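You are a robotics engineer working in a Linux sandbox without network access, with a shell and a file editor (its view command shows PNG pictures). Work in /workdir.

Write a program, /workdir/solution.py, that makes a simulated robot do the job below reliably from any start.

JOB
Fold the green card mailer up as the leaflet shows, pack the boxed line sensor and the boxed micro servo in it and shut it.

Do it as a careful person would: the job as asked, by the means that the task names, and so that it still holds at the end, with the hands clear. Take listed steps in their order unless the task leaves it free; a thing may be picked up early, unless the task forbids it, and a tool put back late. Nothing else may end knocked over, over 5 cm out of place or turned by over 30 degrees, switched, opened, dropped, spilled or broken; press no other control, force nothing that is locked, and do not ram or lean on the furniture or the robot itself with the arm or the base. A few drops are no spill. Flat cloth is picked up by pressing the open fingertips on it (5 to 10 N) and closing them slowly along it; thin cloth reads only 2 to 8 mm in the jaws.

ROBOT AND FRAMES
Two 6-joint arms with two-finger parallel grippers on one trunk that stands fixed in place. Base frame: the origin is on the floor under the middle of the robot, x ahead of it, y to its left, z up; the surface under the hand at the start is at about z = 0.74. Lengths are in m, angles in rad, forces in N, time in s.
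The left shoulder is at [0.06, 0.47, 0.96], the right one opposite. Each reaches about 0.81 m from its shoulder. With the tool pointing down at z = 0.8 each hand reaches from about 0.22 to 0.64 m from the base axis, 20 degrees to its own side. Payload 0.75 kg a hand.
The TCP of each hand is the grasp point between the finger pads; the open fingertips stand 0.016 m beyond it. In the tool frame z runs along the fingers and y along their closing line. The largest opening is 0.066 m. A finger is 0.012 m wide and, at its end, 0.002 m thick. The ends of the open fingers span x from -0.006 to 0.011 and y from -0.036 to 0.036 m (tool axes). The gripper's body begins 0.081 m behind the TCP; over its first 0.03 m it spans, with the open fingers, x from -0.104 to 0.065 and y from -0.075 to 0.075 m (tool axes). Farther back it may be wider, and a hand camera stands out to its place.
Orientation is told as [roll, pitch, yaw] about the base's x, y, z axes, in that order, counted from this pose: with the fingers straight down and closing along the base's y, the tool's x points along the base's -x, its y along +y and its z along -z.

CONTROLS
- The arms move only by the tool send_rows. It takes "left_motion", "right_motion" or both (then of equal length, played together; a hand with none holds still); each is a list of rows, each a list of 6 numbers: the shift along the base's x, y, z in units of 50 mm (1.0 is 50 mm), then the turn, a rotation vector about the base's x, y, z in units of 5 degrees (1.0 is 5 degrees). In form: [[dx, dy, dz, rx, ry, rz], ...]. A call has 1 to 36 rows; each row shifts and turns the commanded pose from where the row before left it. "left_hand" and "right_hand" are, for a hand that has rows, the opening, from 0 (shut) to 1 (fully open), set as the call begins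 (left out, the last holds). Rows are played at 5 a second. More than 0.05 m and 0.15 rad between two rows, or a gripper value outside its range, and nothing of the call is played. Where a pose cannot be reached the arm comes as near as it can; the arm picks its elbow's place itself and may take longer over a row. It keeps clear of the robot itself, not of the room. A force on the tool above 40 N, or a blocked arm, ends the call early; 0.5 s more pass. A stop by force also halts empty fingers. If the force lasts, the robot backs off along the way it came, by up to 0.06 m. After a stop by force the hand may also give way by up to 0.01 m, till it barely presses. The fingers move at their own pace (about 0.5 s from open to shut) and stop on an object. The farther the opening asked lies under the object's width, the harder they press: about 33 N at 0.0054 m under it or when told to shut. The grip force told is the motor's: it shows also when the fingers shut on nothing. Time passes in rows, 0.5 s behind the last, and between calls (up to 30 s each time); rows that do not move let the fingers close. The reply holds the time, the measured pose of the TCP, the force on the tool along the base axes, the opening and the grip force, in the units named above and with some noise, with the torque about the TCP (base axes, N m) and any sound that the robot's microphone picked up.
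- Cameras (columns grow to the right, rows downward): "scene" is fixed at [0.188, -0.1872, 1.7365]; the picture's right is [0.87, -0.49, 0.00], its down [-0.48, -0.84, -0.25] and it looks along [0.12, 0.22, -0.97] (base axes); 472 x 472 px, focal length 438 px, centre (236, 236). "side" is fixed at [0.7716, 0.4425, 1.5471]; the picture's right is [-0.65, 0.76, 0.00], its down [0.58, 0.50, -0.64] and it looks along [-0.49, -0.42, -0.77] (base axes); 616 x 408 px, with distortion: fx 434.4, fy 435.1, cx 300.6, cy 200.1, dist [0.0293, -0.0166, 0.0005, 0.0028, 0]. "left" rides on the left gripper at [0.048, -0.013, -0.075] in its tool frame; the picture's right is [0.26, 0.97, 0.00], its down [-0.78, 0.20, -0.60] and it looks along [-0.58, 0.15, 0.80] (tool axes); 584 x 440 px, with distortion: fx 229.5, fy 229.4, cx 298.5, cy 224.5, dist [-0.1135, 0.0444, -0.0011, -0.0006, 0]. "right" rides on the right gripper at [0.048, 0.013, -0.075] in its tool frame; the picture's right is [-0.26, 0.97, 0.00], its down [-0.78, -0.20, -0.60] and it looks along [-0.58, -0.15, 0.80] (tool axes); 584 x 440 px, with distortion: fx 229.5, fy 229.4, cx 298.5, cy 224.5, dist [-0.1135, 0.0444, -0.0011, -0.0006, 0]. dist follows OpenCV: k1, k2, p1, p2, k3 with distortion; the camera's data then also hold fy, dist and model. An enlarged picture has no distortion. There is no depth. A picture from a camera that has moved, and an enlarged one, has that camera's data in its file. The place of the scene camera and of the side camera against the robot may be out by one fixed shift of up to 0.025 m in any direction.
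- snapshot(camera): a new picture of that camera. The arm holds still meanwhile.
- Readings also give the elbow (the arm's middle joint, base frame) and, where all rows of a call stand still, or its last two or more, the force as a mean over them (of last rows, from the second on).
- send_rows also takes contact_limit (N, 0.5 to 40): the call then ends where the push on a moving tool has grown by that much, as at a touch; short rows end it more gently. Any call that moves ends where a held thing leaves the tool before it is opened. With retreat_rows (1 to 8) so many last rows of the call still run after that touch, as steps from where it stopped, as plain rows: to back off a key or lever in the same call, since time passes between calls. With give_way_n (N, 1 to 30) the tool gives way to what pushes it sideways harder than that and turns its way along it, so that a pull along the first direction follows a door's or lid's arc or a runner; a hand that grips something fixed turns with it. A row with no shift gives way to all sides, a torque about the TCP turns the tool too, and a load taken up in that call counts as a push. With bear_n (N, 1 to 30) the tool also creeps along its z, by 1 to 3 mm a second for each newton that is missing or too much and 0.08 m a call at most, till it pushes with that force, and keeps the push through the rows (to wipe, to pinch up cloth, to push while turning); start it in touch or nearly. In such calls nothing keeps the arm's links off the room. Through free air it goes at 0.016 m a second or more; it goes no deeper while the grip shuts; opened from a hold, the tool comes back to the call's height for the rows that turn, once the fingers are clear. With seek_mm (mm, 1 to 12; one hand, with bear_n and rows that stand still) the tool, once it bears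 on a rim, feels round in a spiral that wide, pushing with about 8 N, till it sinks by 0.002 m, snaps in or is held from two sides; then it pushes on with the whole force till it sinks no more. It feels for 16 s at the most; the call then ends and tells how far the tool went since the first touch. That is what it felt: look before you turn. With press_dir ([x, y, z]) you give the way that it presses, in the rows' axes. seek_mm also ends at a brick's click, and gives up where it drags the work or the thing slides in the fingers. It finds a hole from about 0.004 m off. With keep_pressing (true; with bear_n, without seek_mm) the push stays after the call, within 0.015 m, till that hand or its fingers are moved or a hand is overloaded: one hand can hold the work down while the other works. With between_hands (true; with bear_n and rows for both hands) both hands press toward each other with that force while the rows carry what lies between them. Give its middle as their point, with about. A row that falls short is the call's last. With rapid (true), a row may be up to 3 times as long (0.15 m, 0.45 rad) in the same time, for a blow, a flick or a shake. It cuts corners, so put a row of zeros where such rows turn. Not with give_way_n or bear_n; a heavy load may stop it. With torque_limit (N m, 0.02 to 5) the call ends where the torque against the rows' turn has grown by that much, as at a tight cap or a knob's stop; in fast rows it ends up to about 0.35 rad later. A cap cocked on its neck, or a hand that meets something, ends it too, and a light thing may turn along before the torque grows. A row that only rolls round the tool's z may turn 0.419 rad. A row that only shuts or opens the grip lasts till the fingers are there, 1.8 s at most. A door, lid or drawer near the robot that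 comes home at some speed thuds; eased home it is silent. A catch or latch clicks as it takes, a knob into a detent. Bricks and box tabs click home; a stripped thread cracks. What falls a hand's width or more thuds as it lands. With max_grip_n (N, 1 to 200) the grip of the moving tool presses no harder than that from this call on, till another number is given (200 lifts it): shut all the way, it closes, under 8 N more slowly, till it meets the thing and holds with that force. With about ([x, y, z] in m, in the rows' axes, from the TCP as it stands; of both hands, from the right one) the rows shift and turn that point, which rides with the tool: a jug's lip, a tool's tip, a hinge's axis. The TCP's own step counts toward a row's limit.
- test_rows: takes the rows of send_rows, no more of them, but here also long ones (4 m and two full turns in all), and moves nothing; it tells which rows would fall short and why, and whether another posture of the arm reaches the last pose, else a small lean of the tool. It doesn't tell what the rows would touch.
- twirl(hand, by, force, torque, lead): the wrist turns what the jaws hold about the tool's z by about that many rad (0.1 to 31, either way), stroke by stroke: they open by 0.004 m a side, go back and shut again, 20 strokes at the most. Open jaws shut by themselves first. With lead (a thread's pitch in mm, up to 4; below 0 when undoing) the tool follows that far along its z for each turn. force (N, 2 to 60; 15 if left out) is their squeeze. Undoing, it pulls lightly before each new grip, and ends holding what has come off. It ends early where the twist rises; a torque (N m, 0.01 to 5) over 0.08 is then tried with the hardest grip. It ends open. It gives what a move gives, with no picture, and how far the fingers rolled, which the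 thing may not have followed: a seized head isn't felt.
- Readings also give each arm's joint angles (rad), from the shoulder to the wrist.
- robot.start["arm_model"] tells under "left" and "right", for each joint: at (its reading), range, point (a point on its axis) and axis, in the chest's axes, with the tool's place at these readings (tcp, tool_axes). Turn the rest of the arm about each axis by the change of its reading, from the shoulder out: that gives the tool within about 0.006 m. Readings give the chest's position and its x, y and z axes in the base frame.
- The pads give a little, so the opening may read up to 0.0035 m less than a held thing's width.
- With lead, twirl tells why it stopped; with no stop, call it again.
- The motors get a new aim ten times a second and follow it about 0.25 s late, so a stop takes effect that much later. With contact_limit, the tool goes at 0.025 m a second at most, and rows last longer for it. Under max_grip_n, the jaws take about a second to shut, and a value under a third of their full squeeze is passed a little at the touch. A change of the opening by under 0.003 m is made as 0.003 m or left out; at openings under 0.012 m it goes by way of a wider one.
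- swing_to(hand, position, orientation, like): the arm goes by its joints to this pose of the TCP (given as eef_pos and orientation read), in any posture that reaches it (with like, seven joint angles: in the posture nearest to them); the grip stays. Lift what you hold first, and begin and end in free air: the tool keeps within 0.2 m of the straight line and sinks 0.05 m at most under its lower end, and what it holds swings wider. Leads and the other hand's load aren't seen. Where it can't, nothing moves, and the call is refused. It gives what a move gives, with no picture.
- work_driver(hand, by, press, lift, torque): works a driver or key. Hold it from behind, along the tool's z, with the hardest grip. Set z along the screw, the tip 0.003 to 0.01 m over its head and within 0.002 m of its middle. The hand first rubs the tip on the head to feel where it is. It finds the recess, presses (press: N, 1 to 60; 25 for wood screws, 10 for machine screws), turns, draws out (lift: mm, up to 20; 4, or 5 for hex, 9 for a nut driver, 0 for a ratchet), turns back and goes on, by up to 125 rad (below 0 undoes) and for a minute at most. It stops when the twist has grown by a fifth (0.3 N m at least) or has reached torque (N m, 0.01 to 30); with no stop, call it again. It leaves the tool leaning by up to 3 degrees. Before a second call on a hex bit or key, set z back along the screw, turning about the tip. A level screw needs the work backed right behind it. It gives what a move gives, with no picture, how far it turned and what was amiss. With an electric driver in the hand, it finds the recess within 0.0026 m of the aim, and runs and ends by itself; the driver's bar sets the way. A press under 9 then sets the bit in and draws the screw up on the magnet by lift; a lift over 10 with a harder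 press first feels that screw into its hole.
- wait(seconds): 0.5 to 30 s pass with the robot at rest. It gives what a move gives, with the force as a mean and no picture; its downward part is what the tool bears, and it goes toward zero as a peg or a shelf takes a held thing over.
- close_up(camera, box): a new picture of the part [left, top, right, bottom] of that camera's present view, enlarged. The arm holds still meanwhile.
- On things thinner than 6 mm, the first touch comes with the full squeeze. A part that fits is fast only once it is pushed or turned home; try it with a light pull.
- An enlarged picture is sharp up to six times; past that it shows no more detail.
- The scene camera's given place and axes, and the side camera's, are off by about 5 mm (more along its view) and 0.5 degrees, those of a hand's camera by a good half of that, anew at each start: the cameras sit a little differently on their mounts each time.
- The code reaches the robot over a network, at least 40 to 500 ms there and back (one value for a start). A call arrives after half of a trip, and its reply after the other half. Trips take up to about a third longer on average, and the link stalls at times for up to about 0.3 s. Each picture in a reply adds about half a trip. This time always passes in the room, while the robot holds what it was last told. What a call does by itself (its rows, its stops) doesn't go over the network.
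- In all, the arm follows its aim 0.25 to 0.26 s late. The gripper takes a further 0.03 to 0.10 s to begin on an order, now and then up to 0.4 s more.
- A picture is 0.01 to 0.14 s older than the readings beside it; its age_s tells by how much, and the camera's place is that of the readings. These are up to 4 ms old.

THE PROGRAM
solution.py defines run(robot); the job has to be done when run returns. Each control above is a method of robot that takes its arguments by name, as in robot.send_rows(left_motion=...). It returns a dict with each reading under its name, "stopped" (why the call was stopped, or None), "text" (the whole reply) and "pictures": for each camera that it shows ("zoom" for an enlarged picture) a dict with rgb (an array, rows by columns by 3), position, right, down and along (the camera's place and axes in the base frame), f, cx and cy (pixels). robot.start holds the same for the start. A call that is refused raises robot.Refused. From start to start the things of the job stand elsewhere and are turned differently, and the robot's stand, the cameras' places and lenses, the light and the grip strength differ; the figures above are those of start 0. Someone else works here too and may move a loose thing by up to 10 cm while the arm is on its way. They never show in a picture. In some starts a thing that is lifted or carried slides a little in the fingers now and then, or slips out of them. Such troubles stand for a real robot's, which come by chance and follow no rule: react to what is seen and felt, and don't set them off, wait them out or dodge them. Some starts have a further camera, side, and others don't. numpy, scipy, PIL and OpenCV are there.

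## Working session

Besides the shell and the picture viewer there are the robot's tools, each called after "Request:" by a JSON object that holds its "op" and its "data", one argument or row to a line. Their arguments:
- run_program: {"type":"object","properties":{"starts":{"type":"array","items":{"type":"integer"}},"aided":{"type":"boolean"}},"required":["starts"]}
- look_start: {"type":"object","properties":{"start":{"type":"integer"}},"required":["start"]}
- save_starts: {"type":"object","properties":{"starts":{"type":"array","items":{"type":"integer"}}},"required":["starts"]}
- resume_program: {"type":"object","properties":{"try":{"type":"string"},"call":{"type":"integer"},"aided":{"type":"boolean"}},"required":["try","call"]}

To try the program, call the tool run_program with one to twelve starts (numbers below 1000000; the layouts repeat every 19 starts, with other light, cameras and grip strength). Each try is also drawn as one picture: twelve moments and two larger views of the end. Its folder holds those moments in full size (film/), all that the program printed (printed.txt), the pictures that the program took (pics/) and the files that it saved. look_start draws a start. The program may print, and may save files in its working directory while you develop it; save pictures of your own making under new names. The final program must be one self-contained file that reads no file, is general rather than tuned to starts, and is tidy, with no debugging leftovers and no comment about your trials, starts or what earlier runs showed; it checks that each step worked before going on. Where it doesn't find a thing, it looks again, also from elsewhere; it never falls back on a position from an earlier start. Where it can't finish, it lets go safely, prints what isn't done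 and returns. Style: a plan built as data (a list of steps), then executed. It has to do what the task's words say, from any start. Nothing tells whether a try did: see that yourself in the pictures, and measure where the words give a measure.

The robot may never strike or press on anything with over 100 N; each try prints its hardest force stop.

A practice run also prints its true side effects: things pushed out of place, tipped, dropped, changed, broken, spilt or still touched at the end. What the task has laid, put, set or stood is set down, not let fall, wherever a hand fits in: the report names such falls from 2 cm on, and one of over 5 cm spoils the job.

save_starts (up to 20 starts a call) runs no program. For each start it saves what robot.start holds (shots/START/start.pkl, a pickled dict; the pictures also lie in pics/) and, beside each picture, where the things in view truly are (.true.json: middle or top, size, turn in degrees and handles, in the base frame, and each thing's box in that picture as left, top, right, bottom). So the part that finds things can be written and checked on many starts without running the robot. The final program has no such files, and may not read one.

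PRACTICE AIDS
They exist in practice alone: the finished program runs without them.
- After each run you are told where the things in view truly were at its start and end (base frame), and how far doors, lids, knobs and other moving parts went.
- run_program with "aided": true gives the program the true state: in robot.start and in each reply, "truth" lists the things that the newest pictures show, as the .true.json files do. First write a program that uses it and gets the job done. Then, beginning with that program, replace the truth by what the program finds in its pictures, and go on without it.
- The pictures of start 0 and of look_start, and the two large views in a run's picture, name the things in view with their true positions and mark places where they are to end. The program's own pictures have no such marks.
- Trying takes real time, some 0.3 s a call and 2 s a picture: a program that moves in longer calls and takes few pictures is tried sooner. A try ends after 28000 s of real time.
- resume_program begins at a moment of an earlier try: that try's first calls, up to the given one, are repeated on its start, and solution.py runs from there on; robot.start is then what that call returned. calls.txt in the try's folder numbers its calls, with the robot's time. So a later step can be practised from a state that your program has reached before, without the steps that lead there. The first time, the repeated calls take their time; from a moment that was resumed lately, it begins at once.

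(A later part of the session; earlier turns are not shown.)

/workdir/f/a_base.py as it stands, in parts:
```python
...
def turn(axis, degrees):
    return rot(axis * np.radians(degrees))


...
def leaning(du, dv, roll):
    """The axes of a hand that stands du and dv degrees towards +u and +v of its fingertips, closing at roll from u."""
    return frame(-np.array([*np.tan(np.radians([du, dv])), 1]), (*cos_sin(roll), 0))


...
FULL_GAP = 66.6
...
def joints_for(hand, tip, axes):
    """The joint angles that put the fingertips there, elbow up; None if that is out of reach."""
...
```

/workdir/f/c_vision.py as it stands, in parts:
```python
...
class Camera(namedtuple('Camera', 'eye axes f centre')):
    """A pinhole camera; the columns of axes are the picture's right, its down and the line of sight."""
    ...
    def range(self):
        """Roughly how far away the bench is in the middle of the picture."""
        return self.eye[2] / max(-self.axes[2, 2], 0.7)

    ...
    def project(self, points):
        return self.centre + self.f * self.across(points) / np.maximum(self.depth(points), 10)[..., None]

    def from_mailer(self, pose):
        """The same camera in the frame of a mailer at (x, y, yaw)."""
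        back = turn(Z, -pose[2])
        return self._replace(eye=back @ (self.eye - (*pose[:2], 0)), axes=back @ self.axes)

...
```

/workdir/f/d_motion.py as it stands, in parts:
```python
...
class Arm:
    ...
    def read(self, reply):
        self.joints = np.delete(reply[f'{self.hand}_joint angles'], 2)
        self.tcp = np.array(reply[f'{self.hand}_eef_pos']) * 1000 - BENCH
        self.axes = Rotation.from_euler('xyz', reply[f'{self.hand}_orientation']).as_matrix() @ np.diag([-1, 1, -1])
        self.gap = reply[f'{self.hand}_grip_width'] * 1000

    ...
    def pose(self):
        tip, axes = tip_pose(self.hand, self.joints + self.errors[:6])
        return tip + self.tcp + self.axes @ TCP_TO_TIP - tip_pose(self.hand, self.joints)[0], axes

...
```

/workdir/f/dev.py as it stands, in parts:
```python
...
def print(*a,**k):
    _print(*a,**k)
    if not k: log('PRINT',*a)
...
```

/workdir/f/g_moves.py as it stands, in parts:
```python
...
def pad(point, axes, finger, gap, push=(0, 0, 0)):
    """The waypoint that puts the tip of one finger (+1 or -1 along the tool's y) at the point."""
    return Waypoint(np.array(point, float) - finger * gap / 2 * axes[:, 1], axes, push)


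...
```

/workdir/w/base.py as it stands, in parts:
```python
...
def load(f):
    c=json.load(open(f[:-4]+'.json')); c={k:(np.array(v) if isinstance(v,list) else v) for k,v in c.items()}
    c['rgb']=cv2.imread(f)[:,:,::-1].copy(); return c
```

```bash
cd /workdir/f; cat > /tmp/rect.py <<'E'
import sys,pickle,glob
for f in('a_base','b_model','c_vision'): exec(compile(open(f'/workdir/f/{f}.py').read(),f,'exec'))
fn=sorted(glob.glob('/workdir/runs/046_start2/survey_*.pkl'))[2]
d=pickle.load(open(fn,'rb')); print(fn,d['pose'])
ims=[]
for (cam,png),sg in zip(d['views'],(1,1,-1)):
    cam=Camera(*cam).from_mailer(d['pose']); im=cv2.imdecode(png,1)
    u,v=np.meshgrid(np.arange(0,60,.1),np.r_[np.arange(75,100,.1),np.arange(208,228,.1)]*sg)
    px=np.float32(cam.project(np.dstack([u,v,u*0+3]))-.5); o=cv2.remap(im,px,None,cv2.INTER_CUBIC)[...,::-1].copy()
    for k in range(0,450,50): cv2.line(o,(0,k),(12,k),(0,0,255),1)
    ims.append(o)
cv2.imwrite('/tmp/r.png',np.hstack(ims))
E
python3 /tmp/rect.py; ls ../runs/046_start2/pics | head -20
```

```text
/workdir/runs/046_start2/survey_0113.5.pkl [300.69649719  21.1911286  -30.32394299]
000_left.json
000_left.png
000_right.json
000_right.png
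000_scene.json
000_scene.png
000_side.json
000_side.png
002_zoom.json
002_zoom.png
003_zoom.json
003_zoom.png
006_zoom.json
006_zoom.png
007_zoom.json
007_zoom.png
009_zoom.json
009_zoom.png
010_zoom.json
010_zoom.png
```

View /tmp/r.png

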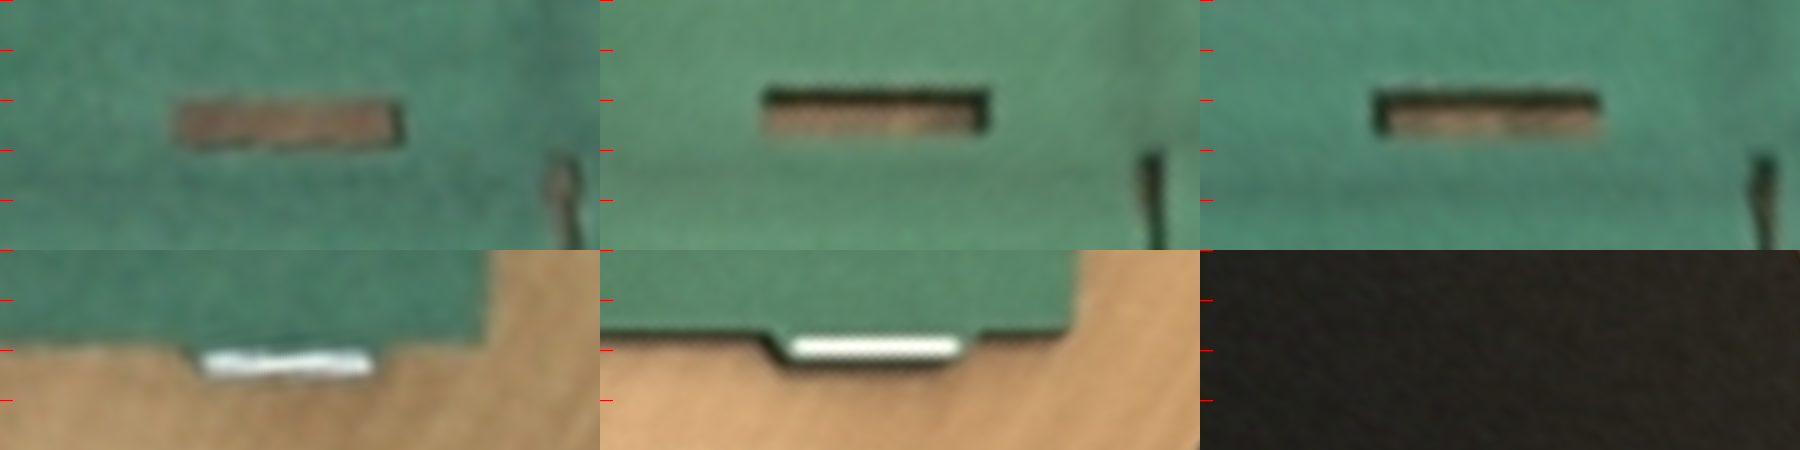

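```bash
cd /workdir/runs; for s in 11 12 9 2; do echo "=== $s"; awk '/STEP raise the (left|right) side/{n++} n>=1&&n<=2' 046_start$s/log.txt | grep -E "STEP|SURVEY|PRINT|:(1162|1163|1164|1165|1166|1167|1168|1170|1171|1172) " | cut -c1-190 | sed 's/raise_side//' | head -$([ $s = 11 ] && echo 24 || echo 12); done
```

```text
=== 11
STEP raise the left side wall 0
  439 :1162 l[-1 188 9]e[-1 1 1]F[-3 1 14]g66 r[1 -32 6]e[1 1 1]F[3 5 19]g0 M[394 8 0] F87 B85 
  440 :1163 l[-0 188 10]e[-0 3 1]F[-3 11 5]g66 r[1 -32 6]e[1 1 1]F[3 -1 19]g0 M[393 8 0] F87 B85 
  443 :1164 l[-2 183 20]e[-2 -0 -3]F[0 9 -1]g66 M[393 8 0] F87 B85 Lo3 
  445 :1165 l[-2 190 10]e[-2 2 2]F[-7 6 13]g66 r[1 -33 6]e[1 0 1]F[3 4 19]g0 M[393 8 0] F87 B85 
  446 :1166 l[-1 190 9]e[-1 7 1]F[-8 13 13]g66 M[393 8 0] F87 B85 
  449 :1167 l[-3 160 74]e[-3 1 -2]F[-1 3 -2]g66 M[393 7 0] F87 B85 Lo18 Lt18 Li14 
  451 :1168 l[-4 69 103]e[-2 -3 2]F[0 1 2]g50 M[393 7 0] F87 B85 Lo50 Lt69 Li15 
  453 :1170 l[-13 50 97]e[-11 -10 -1]F[-3 4 1]g50 r[0 -33 6]e[0 0 1]F[2 -2 24]g0 M[393 7 0] F87 B85 Lo54 Lt83 Li13 
  454 :1171 l[-10 44 84]e[-8 -3 -4]F[-2 5 2]g50 r[0 -33 6]e[0 0 1]F[2 3 24]g0 M[393 7 0] F87 B85 Lo44 Lt90 Li10 
  457 :1172 l[0 187 133]e[1 -1 -0]F[3 -3 -1]g50 r[0 -33 6]e[0 0 1]F[1 1 18]g0 M[393 7 0] F87 B85 Lo44 Lt46 Li3 
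464.1 SURVEY [395.1 1.4 -0.0] q0.89 F88 B85 Lo24 Lt32 Li17 Lfe91 Lbe93 Lw4 Rfe93 Rbe95 | dpose[2.1 -5.6 -0.0] Li:3/17 Lt:46/32
STEP raise the left side wall 1
  477 :1162 l[-1 189 10]e[-1 1 2]F[-4 1 12]g66 r[1 -32 6]e[1 1 1]F[3 4 18]g0 M[393 7 1] F87 B85 Lo9 Lt39 
  479 :1163 l[-2 183 9]e[-2 -2 1]F[-4 14 13]g66 r[1 -32 6]e[1 1 1]F[3 -2 24]g0 M[393 7 1] F87 B85 Lo14 Lt39 
  481 :1164 l[-15 159 26]e[-15 -24 2]F[0 1 -2]g66 M[393 7 1] F87 B85 Lo17 Lt39 
  483 :1165 l[-0 190 10]e[-0 2 1]F[-5 5 11]g66 r[1 -32 6]e[1 1 1]F[3 5 19]g0 M[393 7 1] F87 B85 Lo7 Lt39 
  485 :1166 l[0 190 9]e[0 7 1]F[-7 14 16]g66 M[393 7 1] F87 B85 Lo7 Lt39 
  488 :1167 l[-4 156 75]e[-4 -2 -1]F[-1 1 -2]g66 M[393 7 1] F87 B85 Lo16 Lt40 
  490 :1168 l[-4 70 102]e[-2 -2 1]F[2 1 3]g50 M[393 7 1] F87 B85 Lo49 Lt78 Li8 
  492 :1170 l[-18 49 94]e[-16 -10 -3]F[-3 4 1]g50 r[1 -32 6]e[1 1 1]F[3 0 22]g0 M[393 7 1] F87 B85 Lt78 
  493 :1171 l[-13 44 83]e[-11 -3 -5]F[-3 4 1]g50 r[1 -32 6]e[1 1 1]F[4 5 23]g0 M[393 7 1] F87 B85 Lt78 
  495 :1172 l[-0 189 133]e[1 1 -0]F[3 -3 -1]g50 r[1 -32 6]e[1 1 1]F[1 0 17]g0 M[393 7 1] F87 B85 
502.6 SURVEY [395.6 1.5 0.6] q0.89 F87 B85 Lo22 Lt36 Li13 Lfe91 Lbe94 Lw4 Rfe93 Rbe95 | dpose[1.6 -5.5 -0.4] Li:3/13 Lt:46/36
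=== 12
STEP raise the left side wall 0
  460 :1162 l[-0 189 10]e[-0 1 1]F[-3 2 12]g65 r[1 -33 6]e[1 -0 1]F[5 6 19]g0 M[398 7 -1] F86 B84 
  462 :1163 l[-1 185 9]e[-1 0 1]F[-4 12 13]g66 r[1 -33 6]e[1 -0 1]F[2 0 22]g0 M[398 7 -1] F86 B84 
  464 :1164 l[-1 183 22]e[-1 -0 -1]F[0 10 -2]g66 M[398 7 -1] F86 B84 Lt6 Li6 
  466 :1165 l[-2 189 10]e[-2 1 1]F[-6 5 11]g66 r[1 -34 6]e[1 -1 1]F[4 7 22]g0 M[397 7 -1] F86 B84 
  467 :1166 l[-1 189 9]e[-1 6 1]F[-8 12 13]g66 M[397 7 -1] F86 B84 
  470 :1167 l[-2 158 73]e[-2 -0 -3]F[-1 3 -2]g66 M[397 6 -1] F86 B84 Lo15 Lt23 Li14 
  472 :1168 l[-4 69 102]e[-2 -3 0]F[2 1 1]g50 M[397 6 -1] F86 B84 Lo49 Lt71 Li16 
  473 :1170 l[-17 46 95]e[-15 -13 -3]F[-2 2 1]g50 r[1 -34 6]e[1 -1 1]F[2 -1 24]g0 M[397 6 -1] F86 B84 Lo20 Lt71 Li3 
  474 :1171 l[-12 42 83]e[-10 -5 -6]F[-3 4 1]g50 r[1 -34 6]e[1 -1 1]F[1 1 23]g0 M[397 6 -1] F86 B84 Lo20 Lt38 Li3 
  477 :1172 l[-2 187 134]e[-1 -1 1]F[3 -2 -0]g50 r[1 -34 6]e[1 -1 1]F[2 2 18]g0 M[397 6 -1] F86 B84 Lo20 Lt38 Li3 
483.6 SURVEY [399.5 5.3 -1.0] q0.85 F87 B86 Lo20 Lt34 Li6 Lfe92 Lbe91 Lw4 Rfe89 Rbe92 Rw-3 | dpose[2.5 -0.7 0.0] Lt:38/34
=== 9
STEP raise the left side wall 0
  474 :1162 l[-2 189 9]e[-2 1 1]F[-2 1 11]g66 r[0 -34 5]e[0 -1 0]F[5 8 18]g0 M[395 0 -1] F86 B84 
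  475 :1163 l[-1 187 9]e[-1 2 1]F[-6 14 14]g66 r[-0 -34 5]e[-0 -1 0]F[4 1 21]g0 M[394 0 -1] F86 B84 
  477 :1164 l[-2 182 22]e[-2 -1 -1]F[0 8 -1]g66 M[394 -1 -1] F86 B84 Lo3 Lt3 Li3 
  479 :1165 l[1 193 9]e[1 5 1]F[-4 5 10]g66 r[-1 -35 5]e[-1 -2 0]F[5 8 19]g0 M[394 -1 -1] F86 B84 
  481 :1166 l[2 189 9]e[2 6 1]F[-4 9 9]g66 M[394 -1 -1] F86 B84 
  484 :1167 l[-2 160 75]e[-2 2 -1]F[1 2 -3]g66 M[394 -2 -1] F86 B84 Lo22 Lt12 Li11 
  486 :1168 l[-5 70 102]e[-2 -2 1]F[1 0 2]g50 M[394 -2 -1] F86 B84 Lo87 Lt7 Li5 Lfe89 
  487 :1170 l[-7 57 95]e[-5 -3 -2]F[-1 8 2]g50 r[-1 -35 5]e[-1 -2 0]F[4 0 23]g0 M[394 -2 -1] F86 B84 Lo91 Lt19 Li11 Lfe93 
  489 :1171 l[-7 46 86]e[-5 -1 -2]F[-3 4 3]g50 r[-1 -35 5]e[-1 -2 -0]F[3 3 24]g0 M[394 -2 -1] F86 B84 Lo91 Lt52 Li11 Lfe93 
  491 :1172 l[1 190 136]e[2 2 3]F[2 -2 -2]g50 r[-1 -35 5]e[-1 -2 0]F[1 3 19]g0 M[394 -2 -1] F86 B84 Lo91 Lt24 
498.4 SURVEY [395.8 -5.3 -1.1] q0.74 F91 B83 Lo48 Lt16 Li9 Lfe86 Lbe93 Lw9 Ri3 Rfe89 Rbe91 | dpose[1.8 -3.3 -0.1] Li:1/9 Lt:24/16
=== 2
STEP raise the left side wall 0
  462 :1162 l[-1 188 9]e[-1 1 1]F[-3 3 13]g66 r[1 -34 5]e[1 -1 0]F[6 10 21]g0 M[395 1 -1] F86 B82 
  464 :1163 l[-1 181 9]e[-1 -3 1]F[-2 12 11]g66 r[0 -34 5]e[0 -1 0]F[5 2 20]g0 M[395 1 -1] F86 B82 
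  466 :1164 l[-2 180 20]e[-2 -3 -3]F[2 8 -2]g66 M[395 1 -1] F86 B82 Lo3 Lt3 
  468 :1165 l[-1 189 9]e[-1 2 1]F[-4 4 12]g66 r[0 -35 5]e[0 -2 0]F[5 7 18]g0 M[395 1 -1] F86 B82 
  470 :1166 l[0 188 9]e[1 6 1]F[-4 10 12]g66 M[395 1 -1] F86 B82 
  472 :1167 l[-2 157 74]e[-2 -1 -2]F[-0 4 -2]g66 M[395 0 -1] F86 B82 Lo21 Lt14 Li13 
  474 :1168 l[-6 67 101]e[-4 -5 -1]F[1 0 2]g50 M[395 0 -1] F86 B82 Lo86 Lt9 Li5 
  476 :1170 l[-9 55 94]e[-7 -5 -4]F[-2 8 3]g50 r[-0 -35 5]e[-0 -2 0]F[4 1 23]g0 M[395 0 -1] F86 B82 Lo91 Lt22 Li11 Lfe93 
  477 :1171 l[-9 45 84]e[-7 -2 -4]F[-4 5 4]g50 r[-0 -36 5]e[-0 -3 0]F[4 4 19]g0 M[395 0 -1] F86 B82 Lo91 Lt56 Li11 Lfe93 
  480 :1172 l[-1 188 131]e[-0 0 -2]F[3 -2 -1]g50 r[-0 -36 5]e[-0 -3 0]F[1 2 16]g0 M[395 0 -1] F86 B82 Lo91 Lt26 
486.4 SURVEY [394.0 3.7 -0.7] q0.89 F87 B83 Lo47 Lt19 Li9 Lfe89 Lbe88 Lw10 Ri5 Rfe88 Rbe90 | dpose[-1.0 3.7 0.3] Li:1/9 Lt:26/19 Ri:1/5
```

```bash
cd /workdir/f; cat > /tmp/j8.py <<'E'
import sys,pickle,os
for f in('a_base','b_model','c_vision','d_motion','e_job','g_moves','h_plan'): exec(compile(open(f'/workdir/f/{f}.py').read(),f,'exec'))
for pose in[(390,0,0),(390,22,-5),(390,-22,5)]:
  print(pose)
  H=turn(Z,pose[2])
  for v,z in((217,0),(205,45),(180,85)):
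    for du,dv,roll in[(0,14,270),(0,25,270),(0,35,270),(10,25,270),(10,35,270),(20,35,270),(0,35,90)]:
        w=pad((0,v,z),leaning(du,dv,roll),-1 if roll>180 else 1,FULL_GAP)
        q=joints_for('left',H@w.tip+(*pose[:2],0),H@w.axes); print('  ',(du,dv,roll),q[3:].round(2),end='')
    print()
E
python3 /tmp/j8.py
```

```text
(390, 0, 0)
   (0, 14, 270) [ 0.36  0.59 -2.81]   (0, 25, 270) [0.78 0.54 3.01]   (0, 35, 270) [1.16 0.6  2.59]   (10, 25, 270) [ 0.69  0.77 -3.13]   (10, 35, 270) [0.96 0.78 2.85]   (20, 35, 270) [ 0.85  0.97 -3.24]   (0, 35, 90) [ 1.13  0.61 -0.53]
   (0, 14, 270) [ 0.3   0.71 -2.71]   (0, 25, 270) [ 0.65  0.63 -3.09]   (0, 35, 270) [1.01 0.65 2.81]   (10, 25, 270) [ 0.62  0.86 -3.01]   (10, 35, 270) [0.88 0.84 3.  ]   (20, 35, 270) [ 0.8   1.03 -3.12]   (0, 35, 90) [ 0.99  0.66 -0.32]
   (0, 14, 270) [ 0.25  0.83 -2.61]   (0, 25, 270) [ 0.55  0.72 -2.91]   (0, 35, 270) [0.88 0.7  3.02]   (10, 25, 270) [ 0.57  0.94 -2.88]   (10, 35, 270) [ 0.81  0.9  -3.12]   (20, 35, 270) [ 0.77  1.09 -2.99]   (0, 35, 90) [ 0.87  0.71 -0.11]
(390, 22, -5)
   (0, 14, 270) [ 0.37  0.64 -2.97]   (0, 25, 270) [0.73 0.63 2.91]   (0, 35, 270) [1.03 0.7  2.57]   (10, 25, 270) [ 0.63  0.86 -3.22]   (10, 35, 270) [0.86 0.88 2.82]   (20, 35, 270) [0.76 1.07 3.01]   (0, 35, 90) [ 1.01  0.71 -0.55]
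   (0, 14, 270) [ 0.32  0.75 -2.88]   (0, 25, 270) [ 0.64  0.72 -3.22]   (0, 35, 270) [0.92 0.75 2.75]   (10, 25, 270) [ 0.58  0.94 -3.11]   (10, 35, 270) [0.81 0.94 2.94]   (20, 35, 270) [ 0.73  1.14 -3.18]   (0, 35, 90) [ 0.91  0.77 -0.38]
   (0, 14, 270) [ 0.28  0.87 -2.77]   (0, 25, 270) [ 0.56  0.8  -3.06]   (0, 35, 270) [0.84 0.8  2.93]   (10, 25, 270) [ 0.55  1.02 -2.99]   (10, 35, 270) [ 0.77  1.   -3.2 ]   (20, 35, 270) [ 0.72  1.19 -3.06]   (0, 35, 90) [ 0.83  0.81 -0.21]
(390, -22, 5)
   (0, 14, 270) [ 0.33  0.55 -2.63]   (0, 25, 270) [ 0.82  0.46 -3.15]   (0, 35, 270) [1.31 0.5  2.6 ]   (10, 25, 270) [ 0.75  0.68 -3.04]   (10, 35, 270) [1.08 0.68 2.88]   (20, 35, 270) [ 0.95  0.87 -3.21]   (0, 35, 90) [ 1.28  0.51 -0.52]
   (0, 14, 270) [ 0.27  0.67 -2.53]   (0, 25, 270) [ 0.65  0.55 -2.93]   (0, 35, 270) [1.09 0.54 2.87]   (10, 25, 270) [ 0.65  0.77 -2.9 ]   (10, 35, 270) [ 0.96  0.73 -3.22]   (20, 35, 270) [ 0.88  0.93 -3.07]   (0, 35, 90) [ 1.07  0.55 -0.26]
   (0, 14, 270) [ 0.22  0.81 -2.44]   (0, 25, 270) [ 0.52  0.65 -2.74]   (0, 35, 270) [ 0.9   0.59 -3.14]   (10, 25, 270) [ 0.58  0.86 -2.75]   (10, 35, 270) [ 0.86  0.79 -3.03]   (20, 35, 270) [ 0.83  0.99 -2.92]   (0, 35, 90) [0.89 0.6  0.  ]
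```

```bash
cd /workdir/runs; grep -B4 "stopped in row 3 (right hand): the force" 046_start7/log.txt | head -6 | cut -c1-220; echo; grep -B5 "stopped in row 1 (right hand): the force" 046_start0/log.txt | head -7| cut -c1-220; echo; awk '/STEP raise the right side/{n++} n>=1' 046_start9/log.txt | grep -E "STEP|SURVEY|PRINT" | cut -c1-220 | head -9; for s in 2 12; do grep -B7 "not between" 046_start$s/log.txt | cut -c1-200; done
```

```text
  432 raise_side:1158 l[-1 188 64]e[-1 1 -1]F[-2 1 1]g66 r[-16 -30 98]e[-2 3 3]F[-2 -4 2]g0 M[395 4 0] F85 B83 
  434 raise_side:1160 l[-0 189 22]e[-0 2 -1]F[1 0 1]g66 r[-0 -34 16]e[-0 -1 -2]F[-2 -3 1]g0 M[395 4 0] F85 B83 
  435 raise_side:1161 l[0 190 14]e[0 2 -1]F[1 1 1]g66 r[-0 -33 10]e[-0 -0 -0]F[-2 -2 1]g0 M[395 4 0] F85 B83 
  438 raise_side:1162 l[-1 189 7]e[-1 2 -1]F[-2 2 11]g66 r[-1 -34 5]e[-1 -1 -0]F[4 5 19]g0 M[395 3 0] F85 B83 
  440 raise_side:1163 l[-5 181 8]e[-0 -1 -0]F[-1 -0 0]g66 r[-2 -32 6]e[0 1 0]F[-1 -0 -0]g0 M[394 1 0] F85 B83 stopped in row 3 (right hand): the force on the tool passed its limit at 40 N (the readings are from after the
PRINT Setback while trying to raise the left side wall: stopped in row 3 (right hand): the force on the tool passed its limit at 40 N (the readings are from after the stop); the commanded pose is now the measured one

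134.6 SURVEY [350.5 8.6 1.3] q0.98 Li5 Lw50 Ri4 | dpose[2.5 -5.4 -0.7] Li:0/5 Ri:0/4
STEP crease the front and back walls 0
  146 crease_walls:1021 l[181 144 85]e[1 -2 1]F[-4 2 1]g27 r[-75 -3 44]e[1 -3 -1]F[-1 -1 2]g0 M[348 14 2]  
  148 crease_walls:1022 l[181 127 47]e[1 -2 -0]F[-4 1 1]g27 r[-73 -2 13]e[3 -2 -1]F[-2 -2 2]g0 M[348 14 2]  
  151 crease_walls:1023 l[181 102 21]e[1 0 -0]F[-4 1 2]g27 r[-73 2 8]e[3 2 3]F[-5 -10 32]g0 M[349 15 2]  
  152 crease_walls:1024 l[182 102 21]e[-1 -0 -1]F[-0 1 -0]g2 M[349 15 2] Lw45 stopped in row 1 (right hand): the force on the tool passed its limit at 40 N (the readings are from after the stop); the commanded pose is no
PRINT Setback while trying to crease the front and back walls: stopped in row 1 (right hand): the force on the tool passed its limit at 40 N (the readings are from after the stop); the commanded pose is now the measured 

STEP raise the right side wall 0
538.2 SURVEY [396.0 -3.9 -1.2] q0.76 F91 B83 Lo47 Lt14 Li10 Lfe87 Lbe93 Lw9 Ro28 Rt31 Ri18 Rfe88 Rbe90 | dpose[2.0 -2.9 -0.2] Ri:3/18 Li:1/10 Rt:45/31 Lt:24/14
STEP raise the right side wall 1
578.6 SURVEY [396.8 -5.2 -1.7] q0.77 F91 B83 Lo47 Lt14 Li11 Lfe85 Lbe92 Lw9 Ro26 Rt36 Ri19 Rfe89 Rbe91 | dpose[1.8 -3.2 -0.7] Ri:3/19 Li:1/11 Rt:50/36 Lt:24/14
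STEP raise the right side wall 2
PRINT Setback while trying to raise the right side wall: the mailer has been moved
596.8 SURVEY [399.7 15.8 -1.8] q0.77 F91 B83 Lo47 Lt14 Li10 Lfe85 Lbe92 Lw8 Ro18 Rt40 Ri13 Rfe89 Rbe91 | dpose[1.7 -3.2 -0.8] Li:1/10 Ri:4/13 Lt:24/14 Rt:48/40
STEP raise the right side wall 3
636.9 SURVEY [399.0 16.9 -1.6] q0.82 F90 B84 Lo47 Lt14 Li10 Lfe85 Lbe92 Lw9 Ro23 Rt40 Ri14 Rfe89 Rbe91 | dpose[2.0 -3.1 -0.6] Li:1/10 Ri:3/14 Lt:24/14 Rt:50/40
STEP set the boxed line sensor aside 0
  67 locate:866 r[156 -282 192]e[3 -1 2]F[1 0 2]g66 l[-116 267 211]e[0 0 1]F[-1 0 -1]g66 M[302 18 -31]  
LOCATE boxed line sensor [354 -287 -60] [ 352. -291.  -59.    8.]
  72 pick_up:1242 r[251 -269 91]e[-2 1 1]F[0 0 1]g66 M[302 18 -31]  
  74 pick_up:1249 r[199 -239 32]e[-2 1 2]F[1 0 2]g66 M[302 18 -31]  
  75 pick_up:1250 r[201 -239 6]e[-0 1 -0]F[0 0 2]g66 M[302 18 -31]  
  78 pick_up:1251 r[201 -239 5]e[-0 1 -1]F[0 0 1]g0 M[302 18 -31]  
PRINT Setback while trying to set the boxed line sensor aside: the boxed line sensor is not between the fingers
LOCATE boxed line sensor [412 -255 96] [ 408. -254.  -80.    8.]
  67 pick_up:1242 r[-152 -435 94]e[-3 -3 4]F[-3 -2 -0]g66 M[307 132 32]  
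  70 pick_up:1242 r[-74 -446 94]e[-3 -1 4]F[-4 -1 0]g66 M[307 132 32]  
  74 pick_up:1242 r[-150 -434 96]e[-1 -1 6]F[3 1 -2]g66 M[307 132 32]  
  77 pick_up:1249 r[-118 -404 34]e[-3 -3 4]F[0 1 1]g66 M[307 132 32]  
  78 pick_up:1250 r[-114 -404 11]e[1 -0 5]F[-1 0 6]g66 M[307 132 32]  
  85 pick_up:1251 r[-113 -409 10]e[4 -4 4]F[0 -1 7]g23 M[307 132 32]  
PRINT Setback while trying to set the boxed line sensor aside: the boxed line sensor is not between the fingers
```

```bash
cd /workdir/runs; awk '/STEP pack/{n++} n>=1' 046_start2/log.txt | cut -c1-200 | sed 's/M\[[^]]*\]/&/; s/F86 B91//' | grep -v "to_lookout\|locate" | head -120
```

```text
STEP pack the boxed micro servo 0
LOCATE boxed micro servo [335 316 78] [ 338.  313. -102.    8.]
  694 pick_up:1242 l[-48 362 91]e[1 -2 1]F[-0 0 2]g66 M[397 7 -1]  
  696 pick_up:1249 l[-64 302 30]e[0 -0 -0]F[-2 2 1]g66 M[397 7 -1] F86 
  698 pick_up:1250 l[-62 300 8]e[2 -2 2]F[0 0 2]g66 M[397 7 -1] F86 
  700 pick_up:1251 l[-63 302 7]e[1 -1 1]F[-0 0 3]g35 M[397 7 -1] F86 
  701 pack:1278 l[-64 304 94]e[-0 1 -1]F[-1 0 -2]g35 M[397 7 -1] F86 
  706 pack:1279 l[1 38 80]e[1 1 0]F[-4 5 1]g35 M[397 7 -1]  
  707 pack:1280 l[4 37 41]e[0 0 1]F[-1 1 2]g35 M[397 7 -1]  
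  709 put_down:1258 l[7 39 11]e[2 2 3]F[-2 2 5]g35 M[397 6 -1]  
  710 put_down:1259 l[7 38 10]e[2 1 1]F[-0 1 -0]g45 M[397 8 -1]  
  711 put_down:1260 l[7 37 44]e[2 0 -1]F[-0 -0 -2]g45 M[396 9 -1]  
  713 pack:1283 l[-25 158 140]e[5 -2 -0]F[2 -4 -1]g45 M[396 9 -1]  
717.1 SURVEY [395.5 12.7 -0.7] q0.91 F87 B89 lid4 Lo89 Lt72 Li115 Lfe89 Lbe88 Lw10 Ro90 Rt70 Ri117 Rfe88 Rbe90 Rw3 | dpose[-0.5 3.7 0.3] Lt:83/72 Rt:83/70 Li:96/115 Ri:96/117
   packed {'micro servo': '[12 39 1]'}
STEP pack the boxed line sensor 0
LOCATE boxed line sensor [372 -374 -63] [ 368. -375.  -63.    8.]
  727 pick_up:1242 r[10 -440 90]e[1 0 0]F[1 0 1]g66 M[396 9 -1]  
  729 pick_up:1249 r[-22 -380 31]e[2 0 1]F[1 0 0]g66 M[396 9 -1]  
  731 pick_up:1250 r[-23 -380 7]e[1 1 1]F[1 -0 1]g66 M[396 9 -1]  
  733 pick_up:1251 r[-24 -380 6]e[0 0 -0]F[-0 -1 4]g43 M[396 9 -1]  
  734 pack:1278 r[-24 -379 95]e[-1 2 -0]F[-0 1 -3]g43 M[396 9 -1]  
  738 pack:1279 r[-1 -32 78]e[-1 1 -2]F[-4 -5 0]g43 M[396 9 -1]  
  740 pack:1280 r[5 -34 41]e[1 -1 1]F[-0 1 2]g43 M[396 9 -1]  
  742 put_down:1258 r[6 -36 9]e[1 -3 1]F[0 -2 4]g43 M[396 9 -1]  
  743 put_down:1259 r[7 -36 9]e[2 -3 -0]F[-2 -1 1]g54 M[396 6 -1]  
  744 put_down:1260 r[8 -34 42]e[3 -1 -3]F[0 -0 -2]g54 M[395 4 0]  
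  746 pack:1283 r[-28 -161 140]e[2 -1 -0]F[2 4 -0]g54 M[395 4 0]  
749.8 SURVEY [394.0 8.2 0.1] q0.94 F87 B89 lid3 Lo88 Lt73 Li115 Lfe89 Lbe88 Lw10 Ro90 Rt70 Ri118 Rfe88 Rbe90 | dpose[-1.0 4.2 0.1] Lt:83/73 Rt:83/70 Li:96/115 Ri:96/118
   packed {'line sensor': '[14 -38 -2]', 'micro servo': '[13 41 -0]'}
STEP turn the left wing in 0
  755 set_wing:1299 l[110 209 125]e[0 -1 0]F[-4 1 1]g59 r[-25 5 100]e[-1 -3 -0]F[-3 -3 -1]g0 M[395 4 0]  
  757 set_wing:1301 l[129 164 112]e[-1 -1 0]F[-4 2 1]g59 r[-2 5 29]e[0 -2 1]F[-3 -4 2]g0 M[395 4 0]  
  760 set_wing:1302 l[116 111 111]e[0 -1 -1]F[-5 2 1]g59 r[-0 7 5]e[2 -1 0]F[4 6 18]g0 M[395 4 0]  
  763 set_wing:1303 l[58 108 113]e[-9 -10 1]F[6 -1 -3]g59 M[395 4 0]  Lw45 
  765 set_wing:1304 l[64 54 110]e[5 3 -2]F[-4 4 1]g59 M[395 4 0]  Lw142 
  766 set_wing:1306 l[61 52 110]e[2 1 -2]F[-4 3 -0]g39 M[395 4 0]  lid-5 Lw152 
  768 set_wing:1307 l[57 49 110]e[2 0 -2]F[4 -2 -2]g23 M[395 4 0] F86 B89 lid-4 Lw158 
  778 set_wing:1308 M[395 4 0] F86 B89 lid-4 Lw156 
  780 set_wing:1309 l[56 49 111]e[1 -0 -1]F[3 -2 -2]g50 M[395 4 0] F86 B89 Lw141 
  781 set_wing:1310 l[49 123 123]e[4 -1 1]F[5 -2 -1]g50 M[395 4 0] F86 B89 Lw92 
  784 set_wing:1311 l[-6 200 142]e[4 -0 2]F[4 -0 -2]g50 r[-57 -60 121]e[3 -0 1]F[1 3 -0]g0 M[395 4 0] F86 B89 Lw92 
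788.5 SURVEY [393.8 7.1 0.2] q0.92 F87 B91 lid-3 Lo88 Lt74 Li113 Lfe89 Lbe88 Lw91 Ro90 Rt70 Ri117 Rfe88 Rbe90 | dpose[-1.2 3.1 0.2] Lt:83/74 Rt:83/70 Li:96/113 Ri:96/117
   packed {'line sensor': '[14 -37 -2]', 'micro servo': '[13 41 -0]'}
STEP turn the right wing in 0
  794 set_wing:1299 r[111 -210 125]e[1 -0 0]F[-4 -0 2]g59 l[-26 2 99]e[-2 2 -1]F[-3 4 -0]g0 M[395 4 0] F86 B89 
  796 set_wing:1301 r[132 -163 111]e[2 2 -1]F[-5 -2 1]g59 l[1 2 26]e[3 2 -2]F[-3 4 2]g0 M[395 4 0] F86 B89 
  799 set_wing:1302 r[116 -111 113]e[0 1 1]F[-4 -3 1]g59 l[0 -0 6]e[2 -0 1]F[3 -4 18]g0 M[394 4 0] F86 B89 
  801 set_wing:1303 r[59 -113 110]e[-8 5 -2]F[6 -1 -3]g59 M[394 5 -1]  Rw28 
  804 set_wing:1304 r[62 -55 112]e[3 -4 0]F[-5 -5 1]g59 M[394 5 -1]  Rw142 
  805 set_wing:1306 r[59 -52 111]e[-0 -1 -1]F[-3 -2 3]g40 M[394 5 -1]  lid-5 Rw152 
  807 set_wing:1307 r[55 -51 110]e[-0 -2 -2]F[4 3 -2]g23 M[394 5 -1] F86 B90 lid-4 Rw157 
  817 set_wing:1308 M[394 5 -1] F86 B89 lid-4 Rw155 
  819 set_wing:1309 r[54 -50 111]e[-1 -1 -1]F[3 1 -2]g50 M[394 5 -1] F86 B89 Rw140 
  820 set_wing:1310 r[46 -124 123]e[1 -0 1]F[4 1 -2]g50 M[394 5 -1] F86 B89 Rw91 
  824 set_wing:1311 r[-8 -199 143]e[2 1 3]F[2 2 -1]g50 l[-59 57 121]e[1 -3 1]F[2 -3 -1]g0 M[394 5 -1] F86 B89 Rw91 
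827.5 SURVEY [392.7 8.7 0.1] q0.91 F87 B91 lid-3 Lo88 Lt75 Li113 Lfe89 Lbe88 Lw91 Ro90 Rt74 Ri113 Rfe88 Rbe90 Rw93 | dpose[-1.3 3.7 1.1] Lt:83/75 Rt:83/74 Li:96/113 Ri:96/113
   packed {'line sensor': '[14 -38 -2]', 'micro servo': '[12 40 -0]'}
STEP crease the tuck flap 0
  833 crease_tuck:1339 l[60 9 258]e[-1 -1 -1]F[-5 5 -2]g60 r[1 -127 100]e[1 -2 -0]F[-3 -1 2]g10 M[394 5 -1] F86 B89 
  834 hold_ledge:1327 l[60 -3 236]e[-0 -3 4]F[0 -1 1]g60 r[-1 -102 74]e[-1 -3 2]F[-3 -2 2]g10 M[394 5 -1] F86 B89 
  837 hold_ledge:1328 r[2 -90 58]e[2 1 -2]F[-4 -5 19]g12 M[394 6 -1] F86 B89 Rt94 Ri86 
  839 crease_tuck:1341 l[75 2 177]e[1 2 2]F[-1 0 2]g60 M[394 6 -1] F86 B89 Rt94 Ri86 
  843 crease_tuck:1342 l[63 -6 174]e[-4 -6 1]F[-1 -0 -1]g8 M[398 6 -2]/2 F86 B89 tk31 Rt95 Ri86 stopped in row 7 (left hand): the held thing left the tool; the commanded pose is now the measured one
  847 crease_tuck:1343 l[61 -6 172]e[-1 -6 6]F[-2 2 2]g7 M[400 9 -3]/2 F86 B89 tk80 Rt95 Ri86 stopped in row 6 (left hand): the held thing left the tool; the commanded pose is now the measured one
  850 crease_tuck:1344 l[68 -2 176]e[0 -2 2]F[-3 6 -2]g7 M[400 9 -3]/1 F86 B89 lid-3 tk37 Rt95 Ri86 
  851 crease_tuck:1345 l[38 -4 229]e[1 -4 6]F[2 -6 0]g24 M[400 9 -3]/1 F86 B89 tk37 Rt95 Ri86 
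  856 crease_tuck:1346 l[-15 147 246]e[5 -3 6]F[3 -3 -0]g24 r[5 -127 110]e[5 3 -0]F[3 1 -3]g10 M[398 9 -3] F86 B89 tk37 Rt94 Ri86 stopped in row 8 (right hand): the held thing left the tool; the comma
859.5 SURVEY [397.0 12.8 -2.8] q0.89 F87 B91 lid-4 tk39 Lo89 Lt75 Li114 Lfe89 Lbe88 Lw91 Ro90 Rt82 Ri92 Rfe88 Rbe90 Rw92 | dpose[-1.0 3.8 0.2] Lt:83/75 Rt:94/82 Li:96/114 Ri:86/92
   packed {'line sensor': '[14 -36 -3]', 'micro servo': '[13 41 -0]'}
STEP shut the lid 0
  865 shut_lid:1371 l[47 9 259]e[2 -1 4]F[-4 5 -1]g62 r[4 -123 99]e[4 2 -1]F[-3 -2 1]g9 M[398 9 -3] F86 B89 tk37 
  867 hold_ledge:1327 l[95 0 228]e[3 -0 4]F[-7 5 -1]g62 r[2 -97 71]e[2 2 -1]F[-2 -2 2]g9 M[398 9 -3] F86 B89 tk37 
  870 hold_ledge:1328 r[2 -90 53]e[2 1 -7]F[-0 -1 14]g15 M[399 9 -4]/1 F86 B89 tk37 
  873 shut_lid:1373 l[51 -1 167]e[2 -1 10]F[-1 2 8]g62 M[400 9 -4]/1 F86 B89 lid11 tk88 
  875 shut_lid:1374 l[39 -0 159]e[4 -0 12]F[3 -1 7]g40 M[400 9 -4] F86 B89 lid12 tk105 
  878 shut_lid:1375 l[-29 -5 76]e[-7 -4 1]F[-2 -1 4]g40 M[400 9 -4] F86 B89 lid72 tk104 Rw96 
  879 shut_lid:1377 l[-28 -5 71]e[-6 -5 4]F[-5 3 8]g40 M[400 9 -5] F87 B89 lid76 tk105 Rw98 
  881 shut_lid:1378 l[-38 1 77]e[0 1 -0]F[0 1 0]g40 M[400 9 -5] F87 B89 lid80 tk96 Rw99 
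  883 shut_lid:1379 l[-43 -1 68]e[4 -1 4]F[2 -2 6]g40 M[400 9 -5] F87 B89 lid89 tk89 Rw114 
  895 shut_lid:1380 M[400 9 -5] F87 B89 lid90 tk89 Rw114 
  898 shut_lid:1381 l[-49 38 132]e[1 -2 2]F[3 -2 -1]g39 M[400 9 -5] F87 B89 lid90 tk89 Rw116 
  902 shut_lid:1382 r[3 -129 110]e[3 1 0]F[4 2 -2]g9 M[412 -22 -11] F87 B89 lid88 tk91 stopped in row 9 (right hand): the held thing left the tool; the commanded pose is now the measured one
906.2 SURVEY [411.3 -18.8 -11.1] q0.95 F87 B90 lid85 tk86 Lo89 Lt74 Li115 Lfe89 Lbe88 Lw86 Ro90 Rt92 Ri86 Rfe88 Rbe90 Rw87 | dpose[-0.7 3.2 -0.1] Rw:92/87 Lt:83/74 Lw:92/86 Li:96/115
   packed {'line sensor': '[-1 -6 5]', 'micro servo': '[-14 71 8]'}
PRINT The mailer is folded, packed and shut.
PRINT t 906.2 {'set the boxed line sensor aside': 2, 'square the mailer up': 2}
```

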